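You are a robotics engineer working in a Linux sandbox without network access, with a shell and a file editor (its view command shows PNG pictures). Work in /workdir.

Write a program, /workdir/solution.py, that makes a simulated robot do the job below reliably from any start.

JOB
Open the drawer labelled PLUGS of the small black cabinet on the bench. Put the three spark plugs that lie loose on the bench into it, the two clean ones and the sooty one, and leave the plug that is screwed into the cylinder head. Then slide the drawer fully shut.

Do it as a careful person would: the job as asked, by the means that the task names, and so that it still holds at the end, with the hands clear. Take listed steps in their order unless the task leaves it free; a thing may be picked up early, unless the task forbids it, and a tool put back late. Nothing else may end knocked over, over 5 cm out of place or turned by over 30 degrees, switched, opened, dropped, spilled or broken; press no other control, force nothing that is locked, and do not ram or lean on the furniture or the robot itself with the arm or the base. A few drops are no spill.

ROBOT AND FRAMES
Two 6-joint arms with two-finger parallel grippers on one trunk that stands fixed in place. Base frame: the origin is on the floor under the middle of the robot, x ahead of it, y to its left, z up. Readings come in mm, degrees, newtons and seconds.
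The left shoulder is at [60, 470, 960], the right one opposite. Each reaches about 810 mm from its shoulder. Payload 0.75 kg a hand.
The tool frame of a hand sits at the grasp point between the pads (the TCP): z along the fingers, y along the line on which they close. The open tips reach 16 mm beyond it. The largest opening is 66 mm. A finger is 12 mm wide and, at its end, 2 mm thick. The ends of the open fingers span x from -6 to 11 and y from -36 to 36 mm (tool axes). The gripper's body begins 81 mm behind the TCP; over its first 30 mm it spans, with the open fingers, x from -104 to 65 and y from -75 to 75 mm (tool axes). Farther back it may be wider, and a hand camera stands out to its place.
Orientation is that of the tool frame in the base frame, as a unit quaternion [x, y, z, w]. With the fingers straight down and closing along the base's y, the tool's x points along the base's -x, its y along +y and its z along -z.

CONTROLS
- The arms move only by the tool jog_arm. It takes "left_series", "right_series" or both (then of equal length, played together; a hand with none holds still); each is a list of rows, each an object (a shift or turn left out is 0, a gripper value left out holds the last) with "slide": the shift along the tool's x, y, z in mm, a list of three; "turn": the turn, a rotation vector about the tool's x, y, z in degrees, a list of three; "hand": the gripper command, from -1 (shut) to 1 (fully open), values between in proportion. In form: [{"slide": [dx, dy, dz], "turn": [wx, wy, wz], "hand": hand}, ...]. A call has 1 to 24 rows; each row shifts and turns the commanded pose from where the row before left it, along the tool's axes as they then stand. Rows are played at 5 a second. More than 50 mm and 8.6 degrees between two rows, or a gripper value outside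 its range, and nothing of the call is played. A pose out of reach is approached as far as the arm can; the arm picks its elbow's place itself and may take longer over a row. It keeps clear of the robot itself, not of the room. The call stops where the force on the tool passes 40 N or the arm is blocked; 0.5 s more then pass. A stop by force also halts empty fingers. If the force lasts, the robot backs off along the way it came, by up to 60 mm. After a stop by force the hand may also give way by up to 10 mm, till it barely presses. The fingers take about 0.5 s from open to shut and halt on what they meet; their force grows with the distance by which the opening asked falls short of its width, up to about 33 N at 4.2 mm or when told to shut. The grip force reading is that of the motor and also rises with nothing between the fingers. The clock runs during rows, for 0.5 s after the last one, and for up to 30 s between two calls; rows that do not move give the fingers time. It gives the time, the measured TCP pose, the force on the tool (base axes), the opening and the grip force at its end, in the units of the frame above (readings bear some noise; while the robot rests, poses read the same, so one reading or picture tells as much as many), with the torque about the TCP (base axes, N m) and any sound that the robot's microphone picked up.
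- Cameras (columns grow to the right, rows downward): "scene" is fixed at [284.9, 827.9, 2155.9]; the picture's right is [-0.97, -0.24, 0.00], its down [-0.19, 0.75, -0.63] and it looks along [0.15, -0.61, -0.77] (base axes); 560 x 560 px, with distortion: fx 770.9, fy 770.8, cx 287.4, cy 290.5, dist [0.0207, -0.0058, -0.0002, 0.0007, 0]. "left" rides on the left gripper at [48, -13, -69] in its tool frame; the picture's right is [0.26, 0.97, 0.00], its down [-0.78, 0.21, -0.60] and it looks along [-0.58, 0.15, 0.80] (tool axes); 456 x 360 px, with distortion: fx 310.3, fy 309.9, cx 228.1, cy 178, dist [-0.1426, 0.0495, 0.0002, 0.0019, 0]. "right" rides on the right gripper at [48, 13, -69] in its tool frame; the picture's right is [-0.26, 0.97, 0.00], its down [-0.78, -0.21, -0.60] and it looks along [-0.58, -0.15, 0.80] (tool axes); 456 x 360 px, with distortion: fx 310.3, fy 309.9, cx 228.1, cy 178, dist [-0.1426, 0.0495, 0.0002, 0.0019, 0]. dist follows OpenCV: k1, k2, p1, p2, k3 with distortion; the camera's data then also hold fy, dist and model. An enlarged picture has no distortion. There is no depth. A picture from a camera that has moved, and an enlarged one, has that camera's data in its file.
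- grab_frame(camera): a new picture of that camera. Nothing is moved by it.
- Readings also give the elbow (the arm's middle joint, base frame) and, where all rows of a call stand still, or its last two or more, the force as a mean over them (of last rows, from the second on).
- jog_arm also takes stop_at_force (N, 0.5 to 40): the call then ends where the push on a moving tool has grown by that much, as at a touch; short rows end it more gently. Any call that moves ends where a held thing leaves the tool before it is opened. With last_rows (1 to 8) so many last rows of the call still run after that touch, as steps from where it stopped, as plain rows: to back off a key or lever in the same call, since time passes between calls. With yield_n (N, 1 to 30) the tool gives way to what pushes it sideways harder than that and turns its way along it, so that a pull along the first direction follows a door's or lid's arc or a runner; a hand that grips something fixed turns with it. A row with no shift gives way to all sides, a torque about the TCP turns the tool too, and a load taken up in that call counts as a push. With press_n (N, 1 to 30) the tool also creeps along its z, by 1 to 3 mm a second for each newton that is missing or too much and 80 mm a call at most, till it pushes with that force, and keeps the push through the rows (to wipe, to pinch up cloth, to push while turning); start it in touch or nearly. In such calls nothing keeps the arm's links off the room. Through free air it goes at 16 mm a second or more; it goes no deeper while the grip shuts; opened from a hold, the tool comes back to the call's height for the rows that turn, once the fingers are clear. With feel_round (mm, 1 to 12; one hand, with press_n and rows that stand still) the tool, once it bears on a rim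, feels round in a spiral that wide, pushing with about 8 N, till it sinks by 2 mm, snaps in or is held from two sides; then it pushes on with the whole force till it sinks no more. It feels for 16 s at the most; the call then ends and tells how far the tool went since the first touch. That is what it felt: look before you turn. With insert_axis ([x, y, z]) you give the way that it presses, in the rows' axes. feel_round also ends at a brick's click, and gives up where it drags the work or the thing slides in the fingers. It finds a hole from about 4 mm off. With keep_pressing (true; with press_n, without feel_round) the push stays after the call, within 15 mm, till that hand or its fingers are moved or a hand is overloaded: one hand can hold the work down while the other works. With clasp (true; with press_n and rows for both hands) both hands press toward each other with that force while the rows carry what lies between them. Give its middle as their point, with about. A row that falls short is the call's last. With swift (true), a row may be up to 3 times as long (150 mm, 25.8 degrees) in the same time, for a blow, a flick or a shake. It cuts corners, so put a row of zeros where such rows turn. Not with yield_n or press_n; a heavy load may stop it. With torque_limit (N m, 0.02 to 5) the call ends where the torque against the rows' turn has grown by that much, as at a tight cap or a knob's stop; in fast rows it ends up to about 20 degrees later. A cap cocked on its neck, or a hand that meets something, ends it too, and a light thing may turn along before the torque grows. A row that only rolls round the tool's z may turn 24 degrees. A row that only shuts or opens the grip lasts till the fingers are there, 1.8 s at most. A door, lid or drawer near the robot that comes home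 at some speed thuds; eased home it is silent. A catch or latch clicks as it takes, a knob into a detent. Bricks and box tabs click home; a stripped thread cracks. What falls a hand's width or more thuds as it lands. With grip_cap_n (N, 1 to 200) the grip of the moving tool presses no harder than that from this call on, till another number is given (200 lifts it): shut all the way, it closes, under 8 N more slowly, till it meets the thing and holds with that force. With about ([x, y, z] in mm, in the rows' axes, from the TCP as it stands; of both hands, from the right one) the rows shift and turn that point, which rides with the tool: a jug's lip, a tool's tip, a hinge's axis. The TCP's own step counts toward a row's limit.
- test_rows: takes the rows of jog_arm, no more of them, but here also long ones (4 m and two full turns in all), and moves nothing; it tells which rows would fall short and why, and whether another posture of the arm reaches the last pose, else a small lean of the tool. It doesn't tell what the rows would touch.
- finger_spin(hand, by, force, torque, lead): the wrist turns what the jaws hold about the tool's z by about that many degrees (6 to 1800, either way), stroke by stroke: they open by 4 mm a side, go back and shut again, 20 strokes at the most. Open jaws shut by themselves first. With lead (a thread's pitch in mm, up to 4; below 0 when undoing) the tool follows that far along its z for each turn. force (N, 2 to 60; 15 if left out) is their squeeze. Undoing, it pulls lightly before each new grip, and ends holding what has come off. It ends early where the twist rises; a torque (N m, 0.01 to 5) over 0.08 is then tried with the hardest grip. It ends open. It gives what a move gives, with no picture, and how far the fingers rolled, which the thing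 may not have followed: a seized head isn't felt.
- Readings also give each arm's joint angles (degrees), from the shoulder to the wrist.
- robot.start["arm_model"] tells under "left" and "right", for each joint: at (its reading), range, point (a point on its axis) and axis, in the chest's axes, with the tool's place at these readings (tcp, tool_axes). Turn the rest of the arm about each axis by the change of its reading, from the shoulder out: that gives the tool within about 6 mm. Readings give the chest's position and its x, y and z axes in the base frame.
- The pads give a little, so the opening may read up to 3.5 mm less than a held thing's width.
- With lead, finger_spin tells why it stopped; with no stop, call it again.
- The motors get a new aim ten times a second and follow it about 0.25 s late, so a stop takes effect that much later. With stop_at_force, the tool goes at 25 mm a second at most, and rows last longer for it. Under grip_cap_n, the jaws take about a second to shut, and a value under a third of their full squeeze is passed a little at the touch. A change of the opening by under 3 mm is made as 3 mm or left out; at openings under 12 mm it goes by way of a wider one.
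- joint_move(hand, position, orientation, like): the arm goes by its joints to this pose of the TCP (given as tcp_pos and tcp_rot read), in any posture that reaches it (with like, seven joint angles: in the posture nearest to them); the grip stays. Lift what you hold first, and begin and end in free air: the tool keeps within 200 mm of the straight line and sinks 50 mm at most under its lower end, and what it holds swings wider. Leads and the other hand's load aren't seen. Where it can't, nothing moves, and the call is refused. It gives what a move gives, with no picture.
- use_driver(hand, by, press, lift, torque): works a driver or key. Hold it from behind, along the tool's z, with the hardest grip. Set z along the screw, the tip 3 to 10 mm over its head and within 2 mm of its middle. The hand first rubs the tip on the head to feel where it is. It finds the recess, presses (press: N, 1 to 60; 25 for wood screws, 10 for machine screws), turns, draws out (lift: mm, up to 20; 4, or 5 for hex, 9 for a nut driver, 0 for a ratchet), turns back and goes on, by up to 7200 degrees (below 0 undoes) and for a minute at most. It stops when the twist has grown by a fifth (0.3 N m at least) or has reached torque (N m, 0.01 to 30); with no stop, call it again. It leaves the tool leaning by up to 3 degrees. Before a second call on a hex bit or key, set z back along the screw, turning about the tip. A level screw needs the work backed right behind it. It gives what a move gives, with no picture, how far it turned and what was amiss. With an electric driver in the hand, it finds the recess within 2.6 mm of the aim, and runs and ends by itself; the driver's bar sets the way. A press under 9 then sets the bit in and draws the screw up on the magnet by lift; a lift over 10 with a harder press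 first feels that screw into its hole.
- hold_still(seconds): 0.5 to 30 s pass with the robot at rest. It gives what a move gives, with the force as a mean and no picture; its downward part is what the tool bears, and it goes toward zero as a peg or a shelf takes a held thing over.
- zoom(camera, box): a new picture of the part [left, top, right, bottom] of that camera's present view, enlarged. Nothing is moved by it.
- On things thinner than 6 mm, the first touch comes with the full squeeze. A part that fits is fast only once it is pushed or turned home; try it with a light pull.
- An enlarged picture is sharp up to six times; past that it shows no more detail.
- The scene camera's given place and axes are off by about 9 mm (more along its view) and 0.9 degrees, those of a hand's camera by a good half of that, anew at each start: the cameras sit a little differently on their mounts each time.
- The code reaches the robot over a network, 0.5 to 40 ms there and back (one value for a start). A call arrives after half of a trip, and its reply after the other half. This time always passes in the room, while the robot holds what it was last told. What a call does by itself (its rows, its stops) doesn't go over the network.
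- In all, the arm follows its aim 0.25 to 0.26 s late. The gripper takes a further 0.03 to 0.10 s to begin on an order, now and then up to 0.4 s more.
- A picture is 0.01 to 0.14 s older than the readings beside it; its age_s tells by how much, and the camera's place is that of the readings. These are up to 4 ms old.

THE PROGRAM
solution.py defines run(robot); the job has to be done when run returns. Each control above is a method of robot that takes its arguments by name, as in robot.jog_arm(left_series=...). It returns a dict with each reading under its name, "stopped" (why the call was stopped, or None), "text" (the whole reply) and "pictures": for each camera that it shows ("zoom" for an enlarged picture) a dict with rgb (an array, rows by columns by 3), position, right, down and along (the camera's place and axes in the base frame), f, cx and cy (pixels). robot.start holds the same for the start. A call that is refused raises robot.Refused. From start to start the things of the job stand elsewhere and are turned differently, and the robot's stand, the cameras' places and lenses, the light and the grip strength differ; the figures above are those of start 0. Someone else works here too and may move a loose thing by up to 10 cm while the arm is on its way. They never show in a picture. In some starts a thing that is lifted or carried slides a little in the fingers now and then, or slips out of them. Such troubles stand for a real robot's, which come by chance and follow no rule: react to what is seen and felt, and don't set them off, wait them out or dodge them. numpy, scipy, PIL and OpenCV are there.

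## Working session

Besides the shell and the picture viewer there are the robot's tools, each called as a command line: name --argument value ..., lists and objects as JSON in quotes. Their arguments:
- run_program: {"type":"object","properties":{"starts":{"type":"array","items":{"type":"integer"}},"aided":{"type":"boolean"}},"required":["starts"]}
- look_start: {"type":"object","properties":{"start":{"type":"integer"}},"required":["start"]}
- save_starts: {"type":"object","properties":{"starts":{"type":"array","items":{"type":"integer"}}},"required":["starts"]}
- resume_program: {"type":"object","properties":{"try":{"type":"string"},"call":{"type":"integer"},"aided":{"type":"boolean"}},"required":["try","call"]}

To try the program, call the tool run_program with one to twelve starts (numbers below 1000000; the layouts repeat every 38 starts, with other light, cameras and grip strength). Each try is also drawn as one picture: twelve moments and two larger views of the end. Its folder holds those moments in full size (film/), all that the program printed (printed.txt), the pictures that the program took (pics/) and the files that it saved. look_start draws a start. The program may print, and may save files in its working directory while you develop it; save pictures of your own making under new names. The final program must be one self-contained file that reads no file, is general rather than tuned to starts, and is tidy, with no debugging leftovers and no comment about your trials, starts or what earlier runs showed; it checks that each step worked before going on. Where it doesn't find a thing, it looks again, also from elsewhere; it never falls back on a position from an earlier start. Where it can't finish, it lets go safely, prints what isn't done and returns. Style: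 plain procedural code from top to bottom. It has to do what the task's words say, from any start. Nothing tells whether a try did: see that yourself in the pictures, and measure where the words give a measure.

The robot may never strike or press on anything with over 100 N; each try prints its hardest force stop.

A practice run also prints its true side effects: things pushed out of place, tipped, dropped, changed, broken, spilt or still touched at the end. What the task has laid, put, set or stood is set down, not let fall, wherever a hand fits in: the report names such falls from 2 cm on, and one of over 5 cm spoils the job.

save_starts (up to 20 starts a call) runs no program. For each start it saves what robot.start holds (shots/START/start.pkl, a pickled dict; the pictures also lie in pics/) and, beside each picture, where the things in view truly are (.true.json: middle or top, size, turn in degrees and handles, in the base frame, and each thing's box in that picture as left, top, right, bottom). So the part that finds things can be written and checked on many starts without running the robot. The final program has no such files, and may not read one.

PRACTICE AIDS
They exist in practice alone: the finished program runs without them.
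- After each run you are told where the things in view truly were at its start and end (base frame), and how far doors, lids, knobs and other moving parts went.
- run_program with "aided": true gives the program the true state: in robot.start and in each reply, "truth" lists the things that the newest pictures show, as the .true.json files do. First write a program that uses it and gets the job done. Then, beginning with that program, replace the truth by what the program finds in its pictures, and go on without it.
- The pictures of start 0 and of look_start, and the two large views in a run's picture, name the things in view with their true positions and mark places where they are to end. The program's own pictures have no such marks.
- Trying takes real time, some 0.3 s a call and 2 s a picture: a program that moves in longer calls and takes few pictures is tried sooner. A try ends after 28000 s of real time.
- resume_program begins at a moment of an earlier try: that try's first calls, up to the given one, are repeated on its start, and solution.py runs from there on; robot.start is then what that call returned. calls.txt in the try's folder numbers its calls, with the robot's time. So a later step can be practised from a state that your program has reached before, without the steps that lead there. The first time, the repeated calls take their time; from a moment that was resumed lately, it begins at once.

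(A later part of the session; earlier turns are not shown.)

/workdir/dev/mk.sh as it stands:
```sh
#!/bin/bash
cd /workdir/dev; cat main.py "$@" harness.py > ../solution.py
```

```bash
cd /workdir/dev; sed -n 760,1100p main.py
```

```text
    for _ in range(3):
        follow(job, arm, [q], step=5, rest=2)
        if shortfall(arm, q)[2] > -2.5:
            break
        arm.trim = arm.trim + .8 * (q - arm.q)
    arm.trim = trim


def withdraw(job, arm, shift):
    follow(job, arm, line(arm, arm.q, shift)[0], step=15)


def back_off(job, arm):
    """Take a hand that is in a tight place straight to where it has the most room."""
    if clearance(job, arm, arm.q) > 15:
        return
    back, outward = -tool_pose(arm, arm.q)[1][:, 2], -heading(job.cabinet[3])
    paths = [line(arm, arm.q, STAND_OFF * unit(way), leaning=True)[0] for way in (UP, back, outward, UP + back + outward)]
    follow(job, arm, max(paths, key=lambda path: np.minimum(clearance(job, arm, path), 15).sum()), step=10)


def effort(arm, choices):
    return np.linalg.norm((choices - arm.q) * [2, 2, 2, 1, 1, .6], axis=1)


def viewpoints(job, arm, target, eyes, margin=30.):
    """Joint readings, nearest first, from which the camera at one of `eyes` has the target above its fingers."""
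    eyes = np.repeat(eyes[in_sight(job, eyes, target)], 12, axis=0)
    sight = unit(arm.lens_axes @ [0, -.24, 1])
    side = unit(np.cross(sight, [0, 1, 0]))
    ahead = unit(target - eyes)
    across = unit(np.cross(ahead, [.01, 1, .02]))
    rolls = turn(0, np.arange(len(eyes)) % 12 * np.pi / 6)
    axes = np.stack([ahead, across, np.cross(ahead, across)], -1) @ rolls @ np.array([sight, side, np.cross(sight, side)])
    q, ok = joints_for(arm, eyes - axes @ arm.lens, axes)
    q = q[ok]
    q = q[clearance(job, arm, q) > margin]
    return q[np.argsort(effort(arm, q))]


def look_from(job, arm, choices):
    """Go to the first of these joint readings that has a free way, and take a picture."""
    for q in choices[:4]:
        if route(job, arm, q) is not None:
            travel(job, arm, q)
            return take_view(job, arm)
    return None


def views_from(job, arm, choices, worth, count=3):
    """Pictures from up to so many of these joint readings: the most promising first, and each from a new place."""
    choices = choices[np.argsort(-worth, kind='stable')]
    for _ in range(count + 6):
        if not len(choices) or not count:
            return
        q, eyes = choices[0], camera_pose(arm, choices)[0]
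        if route(job, arm, q) is None:
            choices = choices[np.abs(choices - q).max(1) > .3]
            continue
        choices, count = choices[np.linalg.norm(eyes - eyes[0], axis=1) > 45], count - 1
        travel(job, arm, q)
        yield take_view(job, arm)


# ---------------------------------------------------------------- the cabinet

def find_cabinet(job):
    """Look along the bench, from outside it, until all rows and columns of labels are in one picture."""
    for name, side in (('right', -130), ('left', 130), ('right', -380), ('left', 380)):
        arm = job.arms[name]
        height = arm.shoulder[2]
        target = np.array([600, side, height + 60])
        for _ in range(3):
            eyes = lattice((170, 210, 250), target[1] + np.arange(-200, 201, 50), height + np.array([130, 190]))
            eyes = eyes[np.argsort(np.abs(eyes[:, 1] - target[1]), kind='stable')]
            choices = [viewpoints(job, arm, target, eyes[:count]) for count in (18, len(eyes))]
            view = look_from(job, arm, np.vstack(choices))
            cells, frame = find_grid(view) if view else ({}, None)
            if not cells:
                break
            low, high = np.min(list(cells), 0), np.max(list(cells), 0)
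            if (high - low == 2).all():
                job.cabinet, job.keep_out = np.r_[from_cabinet(frame, label_place(low)), frame[3]], CLUTTER_BOX
                add_sight(job, view)
                calibrate(job)
                return
            target = from_cabinet(frame, label_place((low + high) / 2))
    raise Trouble('the cabinet was not found')


def survey_cabinet(job, arm):
    """Look at the labels from very different postures, which brings out the arm's errors."""
    eyes = lattice((-290, -240, -190), np.arange(-306, 95, 50), (-70, -10, 50, 110))
    weights = np.array([4, 3, 3, 1.2, 2, .7])
    visited = [view.q for view, _, _ in job.sights if view.arm is arm]
    for _ in range(11):
        choices = viewpoints(job, arm, from_cabinet(job.cabinet, label_place((1, 1))), from_cabinet(job.cabinet, eyes), 40)
        choices = choices[np.abs(choices[:, 3]) < 2]
        if visited:
            novelty = np.min([np.linalg.norm((choices - q) * weights, axis=1) for q in visited], 0)
            choices = choices[np.argsort(-novelty, kind='stable')]
        visited += list(choices[:1])
        view = look_from(job, arm, choices)
        if view and add_sight(job, view):
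            calibrate(job)
        if sum(seen.arm is arm for seen, _, _ in job.sights) >= 7:
            return
    raise Trouble(f'the {arm.name} camera could not measure the cabinet')


def choose_drawer(job):
    """Read the labels and take the one that says what the job names."""
    scores = sorted((likeness(labels, DRAWER_NAME), cell) for cell, labels in job.lettering.items())
    if scores[-1][0] < .65 or scores[-1][0] - scores[-2][0] < .15:
        raise Trouble(f'no label reads {DRAWER_NAME}')
    job.cell = scores[-1][1]


# ---------------------------------------------------------------- planning grasps

def plug_balls(place, along):
    """Centres of the balls that cover a plug whose hexagon is at `place`."""
    return place[..., None, :] + PLUG_BALLS[:, :1] * along[..., None, :]


def plug_room(job, place, along, corners):
    balls = to_cabinet(job.cabinet, plug_balls(place, along))
    return (box_distance(balls, corners) - PLUG_BALLS[:, 1]).min(-1)


def grasp_frame(grasp):
    """TCP and tool axes of a grasp in the plug's frame, whose x runs from hexagon to terminal."""
    axes = turn(1, np.pi + grasp[..., 1]) @ turn(2, grasp[..., 2])
    return grasp[..., :1] * [1, 0, 0] - axes @ PINCH, axes


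def hand_room(job, arm, q, width, out, plugs):
    """The least gap between a hand at work and the cabinet, the bench or other plugs."""
    room = []
    for part in np.array_split(q, len(q) // 3000 + 1):
        centres, radii = arm_balls(job, arm, part, width)
        gaps = box_distance(centres, boxes(job, out))
        for plug in plugs:
            gaps = np.minimum(gaps, axis_distance(from_cabinet(job.cabinet, centres), plug) - 10)
        gaps[:, FINGER_COUNT:] = np.minimum(gaps, centres[..., 2] - BENCH_Z)[:, FINGER_COUNT:] - 3
        room.append((gaps - radii).min(-1))
    return np.concatenate(room)


def room_cost(room, least):
    return np.where(room > least, .7 * np.maximum(12 - room, 0), np.inf)


def bench_grasps(job, arm, places, yaws, out, others, twists):
    """For plugs lying at these places, and each grasp: its least cost and the joint readings for it.

    The hand may be rolled about the plug, or skewed to it so that the closing fingers turn it."""
    shape = len(places), len(GRASPS), len(twists)
    spot, kind, twist = (index.ravel() for index in np.indices(shape))
    roll, skew = twists[twist].T
    pinch = places[spot] + GRASPS[kind, :1] * heading(yaws[spot])
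    along = heading(yaws[spot] + skew)
    axes = turn(2, yaws[spot] + skew) @ turn(0, roll) @ grasp_frame(GRASPS)[1][kind]
    tips, radii = hand_balls(arm, PICK_WIDTH)
    raised = np.maximum((radii - axes[:, 2] @ (tips - PINCH).T).max(-1) - PLUG_HEIGHT, 0)
    tcp = pinch - axes @ PINCH + raised[:, None] * UP
    (q, ok), (above, ok_above) = (joints_for(arm, tcp - axes[..., 2] * back, axes) for back in (0, STAND_OFF))
    ok = np.flatnonzero(ok & ok_above & (raised < 3.5))
    turned = plug_room(job, (pinch - GRASPS[kind, :1] * along)[ok], along[ok], furniture(job, out))
    ok = ok[(turned > 0) | (skew[ok] == 0)]
    room = np.minimum(hand_room(job, arm, q[ok], PICK_WIDTH, out, others),
                      hand_room(job, arm, above[ok], PICK_WIDTH, out, others) - 3)
    cost = np.full(len(spot), np.inf)
    cost[ok] = room_cost(room, 2) + stretch_cost(arm, tcp[ok], axes[ok])
    cost = (cost + (GRASPS[kind, 1] / .55)**2 + (roll / .2)**2 + (skew / .12)**2 + raised).reshape(shape)
    best = cost.argmin(-1)[..., None]
    return cost.min(-1), np.take_along_axis(q.reshape(*shape, 6), best[..., None], -2)[..., 0, :]


def drawer_poses(job, out):
    """Ways to stand a plug on its thread end in the drawer so that it sinks to lie on the floor."""
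    turns = lattice(np.radians(np.arange(0, 360, 10)), np.radians([17, 26, 35, 44]), np.radians([0, 14, -14, 28, -28]))
    feet = lattice(np.linspace(15, out - 12, 8), np.linspace(-34, 34, 7), DRAWER_FLOOR + np.array([1, 7, 13]))
    tops = feet + 76 * heading(turns[:, :1])
    which, foot = np.nonzero((np.abs(tops[..., 1]) < 41) & (tops[..., 0] > 9) & (tops[..., 0] < out + 15))
    yaw, tilt, roll = turns[which].T + [[job.cabinet[3]], [0], [0]]
    hover = feet[foot, 2] - DRAWER_FLOOR
    foot = from_cabinet(job.cabinet, feet[foot] + label_place(job.cell, out))
    frame = turn(2, yaw) @ turn(1, -tilt) @ turn(0, roll)
    place = foot + 26.5 * frame[..., 0] + 7.2 * np.cos(tilt)[:, None] * UP
    lying = foot + 26.5 * heading(yaw) + (PLUG_HEIGHT - hover)[:, None] * UP
    fall = (place + 13 * frame[..., 0] - lying)[:, 2]
    walls = furniture(job, out)[:-1]
    room = np.min([plug_room(job, place + rise * UP, frame[..., 0], walls) for rise in (0, 25, 50)], 0)
    cost = room_cost(room + 2, 6) + (fall / 14)**3 + hover / 4 + (roll / .3)**2
    for plug in job.inside:
        gap = (axis_distance(plug_balls(place, frame[..., 0]), plug) - PLUG_BALLS[:, 1]).min(-1) - 9
        cost += np.where(gap > 0, .7 * np.maximum(20 - plug_gap(lying, yaw, plug), 0), np.inf)
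    keep = np.argsort(cost)[:np.sum(cost < 36)]
    return cost[keep], place[keep], frame[keep], lying[keep], yaw[keep]


def drawer_puts(job, arm, out, poses):
    """For each grasp: the least cost of putting a plug into the drawer, the joint readings and where it will lie."""
    base, place, frame, lying, yaw = poses
    puts = []
    for kind, (tcp, axes) in enumerate(zip(*grasp_frame(GRASPS))):
        tcp, axes = place + frame @ tcp, frame @ axes
        (q, ok), (above, ok_above) = (joints_for(arm, tcp + rise * UP, axes) for rise in (0, PUT_RISE))
        ok = np.flatnonzero(ok & ok_above)
        room = np.minimum(hand_room(job, arm, q[ok], RELEASE_WIDTH, out, job.inside),
                          hand_room(job, arm, (q + above)[ok] / 2, RELEASE_WIDTH, out, []))
        cost = np.full(len(base), np.inf)
        cost[ok] = base[ok] + room_cost(room, 3) + stretch_cost(arm, tcp[ok] + PUT_RISE * UP, axes[ok])
        i = cost.argmin()
        puts.append(SimpleNamespace(kind=kind, cost=cost[i], q=q[i], place=lying[i], yaw=yaw[i], final=True))
    return puts


def relay_spots(job):
    """Places before the cabinet where a plug can be laid down and taken anew, with the grasps of both arms."""
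    poses = lattice((-95, -70), np.arange(-400, 361, 40), np.radians(np.arange(0, 360, 22.5)))
    yaws = poses[:, 2] + job.cabinet[3]
    places = from_cabinet(job.cabinet, np.c_[poses[:, :2], np.full(len(poses), BENCH_Z + PLUG_HEIGHT)])
    places -= 11 * heading(yaws)
    grasps = {name: bench_grasps(job, arm, places, yaws, DRAWER_TRAVEL, [], SQUARE) for name, arm in job.arms.items()}
    return places, yaws, grasps


def other_plugs(job, plug):
    return [other for other in job.plugs if other is not plug]


def destinations(job, plug):
    """For each arm, where it can put this plug with each grasp, and what the whole way into the drawer costs."""
    out = job.out if is_open(job) else DRAWER_TRAVEL
    poses = drawer_poses(job, out)
    puts = {name: drawer_puts(job, arm, out, poses) for name, arm in job.arms.items()}
    places, yaws, grasps = job.spots
    crowding = sum((np.maximum(110 - plug_gap(places, yaws, other), 0) / 12)**2 for other in other_plugs(job, plug))
    there, back = (np.linalg.norm(places - end, axis=1) / 80 for end in (plug.place, job.cabinet[:3]))
    finish = {name: np.array([put.cost for put in puts[name]]) for name in HANDS}
    for _ in range(2):
        onward = RELAY_COST + crowding + back + np.min([grasps[name][0] + finish[name] for name in HANDS], (0, 2))
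        relay = {name: grasps[name][0] + (there + onward)[:, None] for name in HANDS}
        finish = {name: np.minimum(finish[name], (relay[name] - there[:, None]).min(0)) for name in HANDS}
    return {name: puts[name] + [SimpleNamespace(kind=kind, cost=relay[name][i, kind], q=grasps[name][1][i, kind],
                                                place=places[i], yaw=yaws[i], final=False)
                                for kind, i in enumerate(relay[name].argmin(0))] for name in HANDS}


def plan_move(job, plug, out, goals):
    """The cheapest way to take this plug with the drawer `out`: cost, arm, joint readings and destination."""
    moves = []
    for name, arm in job.arms.items():
        cost, q = bench_grasps(job, arm, plug.place[None], np.array([plug.yaw]), out, other_plugs(job, plug), TWISTED)
        moves += [SimpleNamespace(cost=cost[0, goal.kind] + goal.cost, arm=arm, q=q[0, goal.kind], goal=goal)
                  for goal in goals[name] if out > 5 or not goal.final]
    return min(moves, key=lambda move: move.cost)


# ---------------------------------------------------------------- the drawer

def nearest_arm(job, point):
    return min(job.arms.values(), key=lambda arm: np.linalg.norm(arm.shoulder - point))


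def drawer_in_view(job, view):
    """The cabinet's pose and how far the drawer is out; None if the view does not tell."""
    quads = np.array(bright_quads(view)).reshape(-1, 4, 2)
    if len(quads) < 4:
        return None
    corners = np.array([label_corners(cell) for cell in GRID if cell != job.cell])
    miss = np.abs(project(view, from_cabinet(job.cabinet, corners))[:, None] - quads).max((2, 3))
    corners, pixels = corners[miss.min(1) < 28], quads[miss.argmin(1)[miss.min(1) < 28]]
    if len(corners) < 3:
        return None

    def picture_of(points, v):
        return project(view, from_cabinet(v[:4], points @ spin([*v[4:], 0]).T))

    fit = least_squares(lambda v: np.r_[(picture_of(corners, v) - pixels).ravel(), 60 * v[4:]],
                        np.r_[job.cabinet, 0, 0], loss='soft_l1', f_scale=.5, x_scale=[1, 1, 1, .004, .004, .004])
    outs = np.arange(-4, DRAWER_TRAVEL + 12, .1)
    miss = np.abs(picture_of(np.array([label_corners(job.cell, out) for out in outs]), fit.x)[:, None] - quads)
    miss = np.sqrt((miss**2).mean((2, 3))).min(1)
    if np.median(np.abs(fit.fun)) > .6 or miss.min() > 3:
        return None
    return np.r_[fit.x[:2], job.cabinet[2], fit.x[3]], outs[miss.argmin()]


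def measure_drawer(job):
    """See how far the drawer is out, and where the loose cabinet stands now."""
    arm = nearest_arm(job, job.cabinet[:3])
    set_fingers(job, arm, OPENING)
    target = from_cabinet(job.cabinet, label_place(np.add(job.cell, 1) / 2, job.out / 2))
    eyes = label_place(job.cell) + lattice((-300, -260, -220), np.arange(-200, 101, 50), (0, 50, 100))
    choices = viewpoints(job, arm, target, from_cabinet(job.cabinet, eyes))
    corners = from_cabinet(job.cabinet, [label_corners(cell, job.out * (cell == job.cell)) for cell in GRID])
    whole = shows(job, arm, choices, OPENING, corners.reshape(-1, 3)).reshape(-1, len(GRID), 4).all(-1)
    own = GRID.index(job.cell)
    slant = np.arccos(unit(corners[own].mean(0) - camera_pose(arm, choices)[0]) @ heading(job.cabinet[3]))
    worth = 9 * whole[:, own] + np.minimum(whole.sum(1), 7) - 6 * np.abs(slant - .55) - effort(arm, choices) / 2
    for view in views_from(job, arm, choices, worth, 4):
        seen = drawer_in_view(job, view)
        if seen:
            job.cabinet, job.out = seen
            return
    raise Trouble('the drawer could not be seen')


def pinch_tab(job):
    """Take the drawer's flat tab between level fingers; returns the arm and its joint readings."""
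    spot = np.mean(TAB_BOX, 0) * [0, 1, 1] - [5, 0, 0]
    tips = from_cabinet(job.cabinet, [label_place(job.cell, out) + spot for out in (job.out, -15, DRAWER_TRAVEL + 60)])
    options = []
    for arm, swing, side in product(job.arms.values(), np.radians([0, 10, -10, 20, -20, 30, -30]), (1, -1)):
        axes = turn(2, job.cabinet[3] + swing) @ np.array([[0, 0, 1], [side, 0, 0], [0, side, 0]])
        q, ok = joints_for(arm, tips - axes @ FINGERTIP, np.broadcast_to(axes, (3, 3, 3)))
        if ok.all():
            options.append((4 * abs(swing) + np.abs(q[:, 5]).max() / 3 + abs(q[1, 0]), arm, q[0]))
    if not options:
        raise Trouble('no arm reaches the drawer')
    _, arm, q = min(options, key=lambda option: option[0])
    set_fingers(job, arm, PICK_WIDTH)
    way_out = line(arm, q, -55 * heading(job.cabinet[3]))[0]
    travel(job, arm, way_out[-1])
    settle(job, arm, way_out[-1], 3)
    descend(job, arm, q, way_out)
    settle(job, arm, q)
    set_fingers(job, arm, 0)
    return arm, q


def drag_tab(job, arm, q, goal, weight):
    """Ease the pinched drawer from q to the state `goal`.

    The cabinet is light, and the soft arm swerves under load. So the hand is steered back to a
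    straight line, and it bears down by `weight` mm so that the cabinet keeps its hold on the bench."""
    start, axes, _ = tool_pose(arm, q)
    before, length, sign = job.out, abs(goal - job.out), np.sign(goal - job.out)
```

```bash
cd /workdir/dev; sed -n 1100,1420p main.py
```

```text
    before, length, sign = job.out, abs(goal - job.out), np.sign(goal - job.out)
    way = -sign * heading(job.cabinet[3])
    side = np.cross(UP, way)
    asked, done = -weight * UP, 0.
    follow(job, arm, [joints_for(arm, start + asked, axes)[0]], step=4)
    while length - done > 1 and asked @ way - done < 30:
        asked = asked + way * min(length - done, 15, 34 - asked @ way + done)
        follow(job, arm, [joints_for(arm, start + asked, axes)[0]], step=4)
        moved = tool_pose(arm, arm.q)[0] - start
        done = moved @ way
        job.out = max(before + sign * done, 0)
        asked = asked - .7 * (moved @ side) * side
    follow(job, arm, [joints_for(arm, start + (done + 3) * way, axes)[0]], step=4)


def slide_drawer(job, opened):
    """Open the drawer or shut it, and see that it has got there."""
    for tries in range(4):
        if np.linalg.norm(job.cabinet[:2] - job.cabinet_home) > 35:
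            raise Trouble('the cabinet slides with its drawer')
        arm, q = pinch_tab(job)
        if EMPTY_WIDTH < arm.width < 9:
            drag_tab(job, arm, q, DRAWER_TRAVEL + 3 if opened else -6, 6 + 4 * tries)
        set_fingers(job, arm, PICK_WIDTH)
        withdraw(job, arm, -45 * heading(job.cabinet[3]))
        measure_drawer(job)
        if is_open(job) if opened else job.out < 1:
            return
    raise Trouble('the drawer does not ' + ('open' if opened else 'shut'))


def count_inside(job):
    """Look into the open drawer, count the plugs and note where they lie."""
    middle = from_cabinet(job.cabinet, label_place(job.cell, job.out) + [62, 0, DRAWER_FLOOR + PLUG_HEIGHT])
    arm = nearest_arm(job, middle)
    set_fingers(job, arm, OPENING)
    eyes = middle + lattice((-70, -45, -20), (-40, -20, 0, 20, 40), (150, 180, 210))
    choices = viewpoints(job, arm, middle, eyes, 25)
    floor = middle + lattice((-55, -25, 0, 25, 50, 65, 80), (-38, 0, 38), [0])
    worth = shows(job, arm, choices, OPENING, floor).sum(1) - effort(arm, choices) / 3
    low, high, seen = middle[:2] - [60, 48], middle[:2] + [75, 48], []
    for view in views_from(job, arm, choices, worth, 3):
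        seen = max(seen, plugs_in_view(job, view, low, high, middle[2], 16), key=len)
        if len(seen) >= job.put:
            break
    job.inside.sort(key=lambda plug: -min([np.linalg.norm(plug.place - new.place) for new in seen], default=0))
    job.inside, job.counted = seen + job.inside[:max(job.put - len(seen), 0)], len(seen)


# ---------------------------------------------------------------- finding the plugs

def note_plugs(job, view):
    """Bring the list of plugs on the bench up to date with this view; returns those that it shows."""
    low, high = job.cabinet_home + BENCH_AREA
    seen = [plug for plug in plugs_in_view(job, view, low, high, job.cabinet[2] + BENCH_Z + PLUG_HEIGHT)
            if sum(np.linalg.norm(plug.place - place) < 12 for place in job.empty_places) < 2]
    job.plugs = seen + [plug for plug in job.plugs
                        if all(plug_gap(plug.place, plug.yaw, new) > 12 for new in seen)
                        and not shows(job, view.arm, view.q, view.width, plug_ends(plug, 12)).all()]
    return seen


def well_shown(job, arm, q, spots):
    """Whether a plug at each of these spots of the bench would be seen whole and from above."""
    around = (spots[:, None] + lattice((-36, 36), (-36, 36), [0])).reshape(-1, 3)
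    framed = in_picture(arm, q, OPENING, around).reshape(*q.shape[:-1], len(spots), 4).all(-1)
    steep = unit(camera_pose(arm, q)[0][..., None, :] - spots)[..., 2] > .6
    return framed & steep & shows(job, arm, q, OPENING, spots)


def search_bench(job, wanted):
    """Look over the bench, outward from where a plug was last missed; returns whether so many are known."""
    spots = lattice(*(np.arange(low + 12, high, 35) for low, high in BENCH_AREA.T), [BENCH_Z + PLUG_HEIGHT])
    spots = from_cabinet(job.cabinet, spots[box_distance(spots, furniture(job, 0)) > 15])
    spots = spots[np.argsort(np.linalg.norm(spots - job.missed, axis=1))]
    while len(spots) and len(job.plugs) < wanted:
        arm = nearest_arm(job, spots[0])
        set_fingers(job, arm, OPENING)
        eyes = lattice((-210, -150, -90, -30), (-110, -40, 40, 110), (170, 290)) + job.dice.uniform(-20, 20, 3)
        choices = viewpoints(job, arm, spots[0], spots[0] + eyes)
        cover = well_shown(job, arm, choices, spots[:120])
        done = np.arange(len(spots)) == 0
        for view in views_from(job, arm, choices, 100 * cover[:, 0] + cover.sum(1) - 2 * effort(arm, choices), 1):
            note_plugs(job, view)
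            done[:120] |= well_shown(job, arm, view.q, spots[:120])
        spots = spots[~done]
    return len(job.plugs) >= wanted


def forget(job, plug):
    job.plugs, job.missed = other_plugs(job, plug), plug.place


def look_closely(job, arm, plug):
    """Measure a plug from above and return it anew."""
    set_fingers(job, arm, OPENING)
    middle = plug.place + 11 * heading(plug.yaw)
    eyes = lattice((-170, -120, -70, -20), (-110, -55, 0, 55, 110), (115, 150, 190)) + job.dice.uniform(-15, 15, 3)
    choices = viewpoints(job, arm, middle, middle + eyes, 22)
    sight = camera_pose(arm, choices)[0] - middle
    framed = in_picture(arm, choices, OPENING, middle + lattice((-45, 45), (-45, 45), [0])).all(1)
    whole = shows(job, arm, choices, OPENING, plug_ends(plug, 6)).all(1)
    worth = (20 * whole + 5 * framed + 6 * unit(sight)[:, 2] - 4 * np.abs(unit(sight) @ heading(plug.yaw))
             - np.linalg.norm(sight, axis=1) / 100 - effort(arm, choices) / 3)
    for view in views_from(job, arm, choices, worth, 2):
        seen = min(note_plugs(job, view), key=lambda seen: np.linalg.norm(seen.place - plug.place), default=None)
        if seen and plug_gap(seen.place, seen.yaw, plug) < 15:
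            return seen
    forget(job, plug)
    raise Trouble('a plug is not where it was')


def still_there(view, plug):
    """Whether the plug's white ceramic shows where it is expected."""
    steps = lattice(np.linspace(-4, 4, 3), np.linspace(-4, 4, 9), np.radians([-5, 0, 5]))
    poses = np.c_[plug.place[:2] + steps[:, :2] @ turn(2, plug.yaw)[:2, :2].T, plug.yaw + steps[:, 2]]
    return outline_fit(view, log_colours(view), poses, plug.place[2])[1].max() > .7


# ---------------------------------------------------------------- moving the plugs

def behind(arm, q):
    """The shift that takes the fingers straight back off a plug."""
    return -STAND_OFF * tool_pose(arm, q)[1][:, 2]


def way_up(job, arm, q):
    """The way off the bench with a plug in hand: as far from its edge as reach and cabinet allow."""
    tcp, axes, _ = tool_pose(arm, q)
    depth = to_cabinet(job.cabinet, tcp + axes @ arm.held.mean(0))[0] - BENCH_AREA[0, 0]
    inward = np.clip(70 - depth, 0, 30) * heading(job.cabinet[3])
    need = min(clearance(job, arm, q, -np.inf), 8) - 1
    for shift in (STAND_OFF * UP + inward, STAND_OFF * UP, (STAND_OFF * UP + behind(arm, q)) / 2):
        path, ok = line(arm, q, shift, leaning=True)
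        if ok and clearance(job, arm, path, -np.inf).min() > need:
            return path
    return line(arm, q, behind(arm, q))[0]


def plan_carry(job, move):
    """The plug in the tool's axes, its way off the bench, its way across, and the way out of its destination."""
    tcp, axes = grasp_frame(GRASPS[move.goal.kind])
    arm = copy(move.arm)
    arm.held = (plug_balls(np.zeros(3), heading(0)) - tcp) @ axes
    lift = way_up(job, arm, move.q)
    way_out = line(arm, move.goal.q, PUT_RISE * UP)[0] if move.goal.final else way_up(job, arm, move.goal.q)
    arm.q = lift[-1]
    return SimpleNamespace(held=arm.held, lift=lift, across=free_way(job, arm, way_out[-1]), way_out=way_out)


def pick_up(job, plug, move):
    """Take a plug by its ceramic, after a last look that it still lies there."""
    arm, way_out = move.arm, line(move.arm, move.q, behind(move.arm, move.q))[0]
    set_fingers(job, arm, PICK_WIDTH)
    travel(job, arm, way_out[-1])
    settle(job, arm, way_out[-1], 3)
    forget(job, plug)
    if not still_there(take_view(job, arm), plug):
        job.empty_places.append(plug.place)
        raise Trouble('a plug is not where it was')
    descend(job, arm, move.q, way_out)
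    set_fingers(job, arm, 0)
    if not CERAMIC_WIDTH[0] < arm.width < CERAMIC_WIDTH[1]:
        set_fingers(job, arm, PICK_WIDTH)
        withdraw(job, arm, behind(arm, move.q))
        raise Trouble('the fingers missed the ceramic')
    arm.origin = SimpleNamespace(q=move.q, place=plug.place, yaw=plug.yaw, final=False)


def put_down(job, arm, goal, across, way_out):
    """Carry the plug to its destination, lower it till it touches and let go."""
    follow(job, arm, across, step=22, rest=2)
    settle(job, arm, way_out[-1], 3)
    descend(job, arm, goal.q, way_out)
    if arm.width < EMPTY_WIDTH:
        raise Trouble('a plug has left the fingers')
    arm.held = None
    set_fingers(job, arm, RELEASE_WIDTH if goal.final else PICK_WIDTH)
    (job.inside if goal.final else job.plugs).append(goal)
    job.put += goal.final
    withdraw(job, arm, PUT_RISE * UP if goal.final else behind(arm, goal.q))


def next_plug(job):
    """The plug to move next, its move, and whether the drawer has to be open for that.

    Plugs that have to be passed on come before the drawer opens; after that the hardest comes first."""
    plans = []
    for plug in job.plugs:
        goals = destinations(job, plug)
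        opened, shut = (plan_move(job, plug, out, goals) for out in (job.out if is_open(job) else DRAWER_TRAVEL, 0))
        if is_open(job):
            reached = opened.cost < np.inf
            plans.append((-opened.cost, plug, opened, True) if reached else (1000 + shut.cost, plug, shut, False))
        elif opened.goal.final and opened.cost <= shut.cost:
            plans.append((1000 + opened.cost, plug, opened, True))
        else:
            plans.append((shut.cost, plug, shut, False))
    rank, *plan = min(plans, key=lambda entry: entry[0])
    if rank == np.inf:
        raise Trouble('a plug cannot be reached')
    return plan


def move_a_plug(job):
    """Take one plug a stage further: into the drawer, or to where that can be done from."""
    plug, planned, opened = next_plug(job)
    if (opened and not is_open(job)) or (not opened and job.out > 5):
        slide_drawer(job, opened)
        return
    plug = look_closely(job, planned.arm, plug)
    move = plan_move(job, plug, job.out, destinations(job, plug))
    if move.cost > planned.cost + 15:
        return
    carry = plan_carry(job, move)
    pick_up(job, plug, move)
    move.arm.held = carry.held
    follow(job, move.arm, carry.lift, step=15, rest=0)
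    put_down(job, move.arm, move.goal, carry.across, carry.way_out)
    if move.goal.final:
        count_inside(job)


def free_hand(job, arm):
    """Lay back a plug that the hand still holds, let go of all else, and get into free air."""
    note(job, job.robot.hold_still(seconds=1))
    if arm.held is not None and arm.width < EMPTY_WIDTH:
        job.missed, arm.held = tool_pose(arm, arm.q)[0], None
    if arm.held is None and arm.asked == 0:
        set_fingers(job, arm, RELEASE_WIDTH)
    back_off(job, arm)
    if arm.held is not None:
        way_out = way_up(job, arm, arm.origin.q)
        put_down(job, arm, arm.origin, free_way(job, arm, way_out[-1]), way_out)


def attempt(job, step, *details, tries=1):
    """Do a step; if it fails, free the hands and try again. Returns whether it worked."""
    for _ in range(tries):
        try:
            step(job, *details)
            return True
        except Trouble as trouble:
            print('A step failed:', trouble)
        for arm in job.arms.values():
            for _ in range(0 if arm.parked else 4):
                try:
                    free_hand(job, arm)
                    break
                except Trouble as trouble:
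                    print('Freeing a hand failed:', trouble)
    return False


def stow_plugs(job):
    """Move plugs until all are seen in the drawer, or two sweeps over the bench show no more of them."""
    job.spots, job.cabinet_home = relay_spots(job), job.cabinet[:2]
    job.missed = from_cabinet(job.cabinet, [-70, 0, BENCH_Z])
    for _ in range(60):
        wanted = max(PLUG_COUNT - job.put, int(job.counted < PLUG_COUNT))
        if any(arm.held is not None for arm in job.arms.values()):
            raise Trouble('a plug cannot be laid down')
        if len(job.plugs) < wanted and job.sweeps < (1 if job.plugs else 2):
            attempt(job, search_bench, wanted)
            job.sweeps += len(job.plugs) < wanted
        elif not job.plugs:
            break
        elif not attempt(job, move_a_plug):
            job.sweeps = 0
    if job.counted < PLUG_COUNT and is_open(job):
        attempt(job, count_inside)


# ---------------------------------------------------------------- the job

def make_arm(start, name):
    model, picture = start['arm_model'][name], start['pictures'][name]
    axes = Rotation.from_matrix(np.transpose(model['tool_axes'])).as_matrix()
    return SimpleNamespace(name=name, shoulder=np.add(start['chest position'], model['point'][1]),
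                           lens=axes.T @ (picture['position'] - np.array(start[name + '_tcp_pos'])),
                           lens_axes=axes.T @ picture_axes(picture), error=np.zeros(15), way=np.zeros(6),
                           trim=np.zeros(6), asked=OPENING, held=None, parked=True)


def make_job(robot):
    """All that is known. Until the cabinet is found, the arms keep out of the space over the bench."""
    job = SimpleNamespace(robot=robot, arms={name: make_arm(robot.start, name) for name in HANDS},
                          sights=[], lettering={}, cell=(0, 0), out=0., plugs=[], inside=[], empty_places=[],
                          put=0, counted=0, sweeps=0, dice=np.random.default_rng(0))
    note(job, robot.start)
    for arm in job.arms.values():
        arm.home, arm.aim = arm.q.copy(), arm.q.copy()
    job.cabinet = np.array([2000., 0, job.arms['left'].shoulder[2] + 130, 0])
    job.keep_out = ([-1560, -2000, -1000], [0, 2000, 100])
    return job


def run(robot):
    job = make_job(robot)
    if (attempt(job, find_cabinet, tries=2)
            and all(attempt(job, survey_cabinet, arm, tries=2) for arm in job.arms.values())
            and attempt(job, choose_drawer)):
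        attempt(job, stow_plugs)
        if job.out > 1:
            attempt(job, slide_drawer, False, tries=2)
    for arm in job.arms.values():
        if not arm.parked:
            attempt(job, park, arm, tries=2)
    stowed = max(job.put, job.counted)
    if stowed < PLUG_COUNT:
        print(f'Not done: only {stowed} of {PLUG_COUNT} plugs are in the drawer.')
    if job.out > 1:
        print(f'Not done: the drawer is {job.out:.0f} mm out.')
```

```bash
cd /workdir/dev && ./mk.sh && cat harness.py && ls /workdir/runs | tail -5
```

```text
# ---- development harness (not part of the final program)
import pickle as _pickle, traceback as _tb, time as _time
_run = run
_S = SimpleNamespace(job=None, views=[], robot=None)
class _Proxy:
    def __init__(self, robot):
        self._r = robot; self.start = robot.start; self.Refused = robot.Refused; self.log = [('start', {}, robot.start)]
    def __getattr__(self, name):
        def call(**kw):
            r = getattr(self._r, name)(**kw)
            self.log.append((name, kw, {k: v for k, v in r.items() if k != 'text'}))
            if r.get('stopped') and 'left the tool' not in r['stopped']: print('[stop@%d %s]' % (len(self.log) - 1, r['stopped'][8:60]))
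            return r
        return call
def _wrap(name, before=None, after=None):
    f = globals()[name]
    def g(*a, **k):
        if before: before(*a, **k)
        r = f(*a, **k)
        if after: after(r, *a, **k)
        return r
    globals()[name] = g
_print = print
def print(*a, **k):
    t = ' '.join(str(x) for x in a)
    if t.startswith('A step failed:'): t = '!%d %s' % (len(_S.robot.log), 'SLIP' if 'left the tool' in t else t[15:75])
    _print(t, **k)
def _keep(tag, job, view): _S.views.append((tag, view, job.cabinet.copy(), job.out, len(_S.robot.log)))
_wrap('make_job', after=lambda job, robot: setattr(_S, 'job', job))
_wrap('plugs_in_view', before=lambda job, view, low, high, h, *a: _keep('drawer' if h > job.cabinet[2] - 80 else 'bench', job, view))
_wrap('still_there', before=lambda view, plug: _keep('standoff', _S.job, view))
_wrap('choose_drawer', after=lambda r, job: print(job.cabinet.round()[:3]))
_wrap('pick_up', before=lambda job, plug, m: print('%d %s' % (len(_S.robot.log), m.arm.name[0]), to_cabinet(job.cabinet, plug.place)[:2].round().astype(int), round(np.degrees(plug.yaw)) % 360, 'c%.0f' % m.cost,
      'IN' if m.goal.final else '%s' % to_cabinet(job.cabinet, m.goal.place)[:2].round().astype(int), end=' '))
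_wrap('put_down', after=lambda r, job, arm, goal, *a: print('ok', end=' ' if goal.final else '\n'))
_wrap('count_inside', after=lambda r, job: print('seen', job.counted))
_wrap('measure_drawer', after=lambda r, job: print('out %.1f' % job.out, (job.cabinet[:2] - job.cabinet_home).round()))
def run(robot):
    np.set_printoptions(suppress=True, linewidth=170, precision=2)
    p = _S.robot = _Proxy(robot)
    try:
        _run(p)
    except Exception:
        _print(_tb.format_exc()[-1200:])
    if type(robot).__name__ == 'Fake': return
    _pickle.dump(p.log, open('log.pkl', 'wb'))
    job = _S.job
    if job:
        views = []
        for tag, v, cab, out, n in _S.views:
            d = dict(vars(v)); d['arm'] = v.arm.name; d['cab'] = cab; d['out'] = out; d['call'] = n - 1
            d['truth'] = [t for t in p.log[n - 1][2].get('truth', []) if t['name'].endswith('spark plug')]
            views.append((tag, d))
        _pickle.dump((views, job.cabinet, {n: vars(a) for n, a in job.arms.items()}), open('views.pkl', 'wb'))
020_start16
020_start17
020_start18
020_start8
020_start9
```

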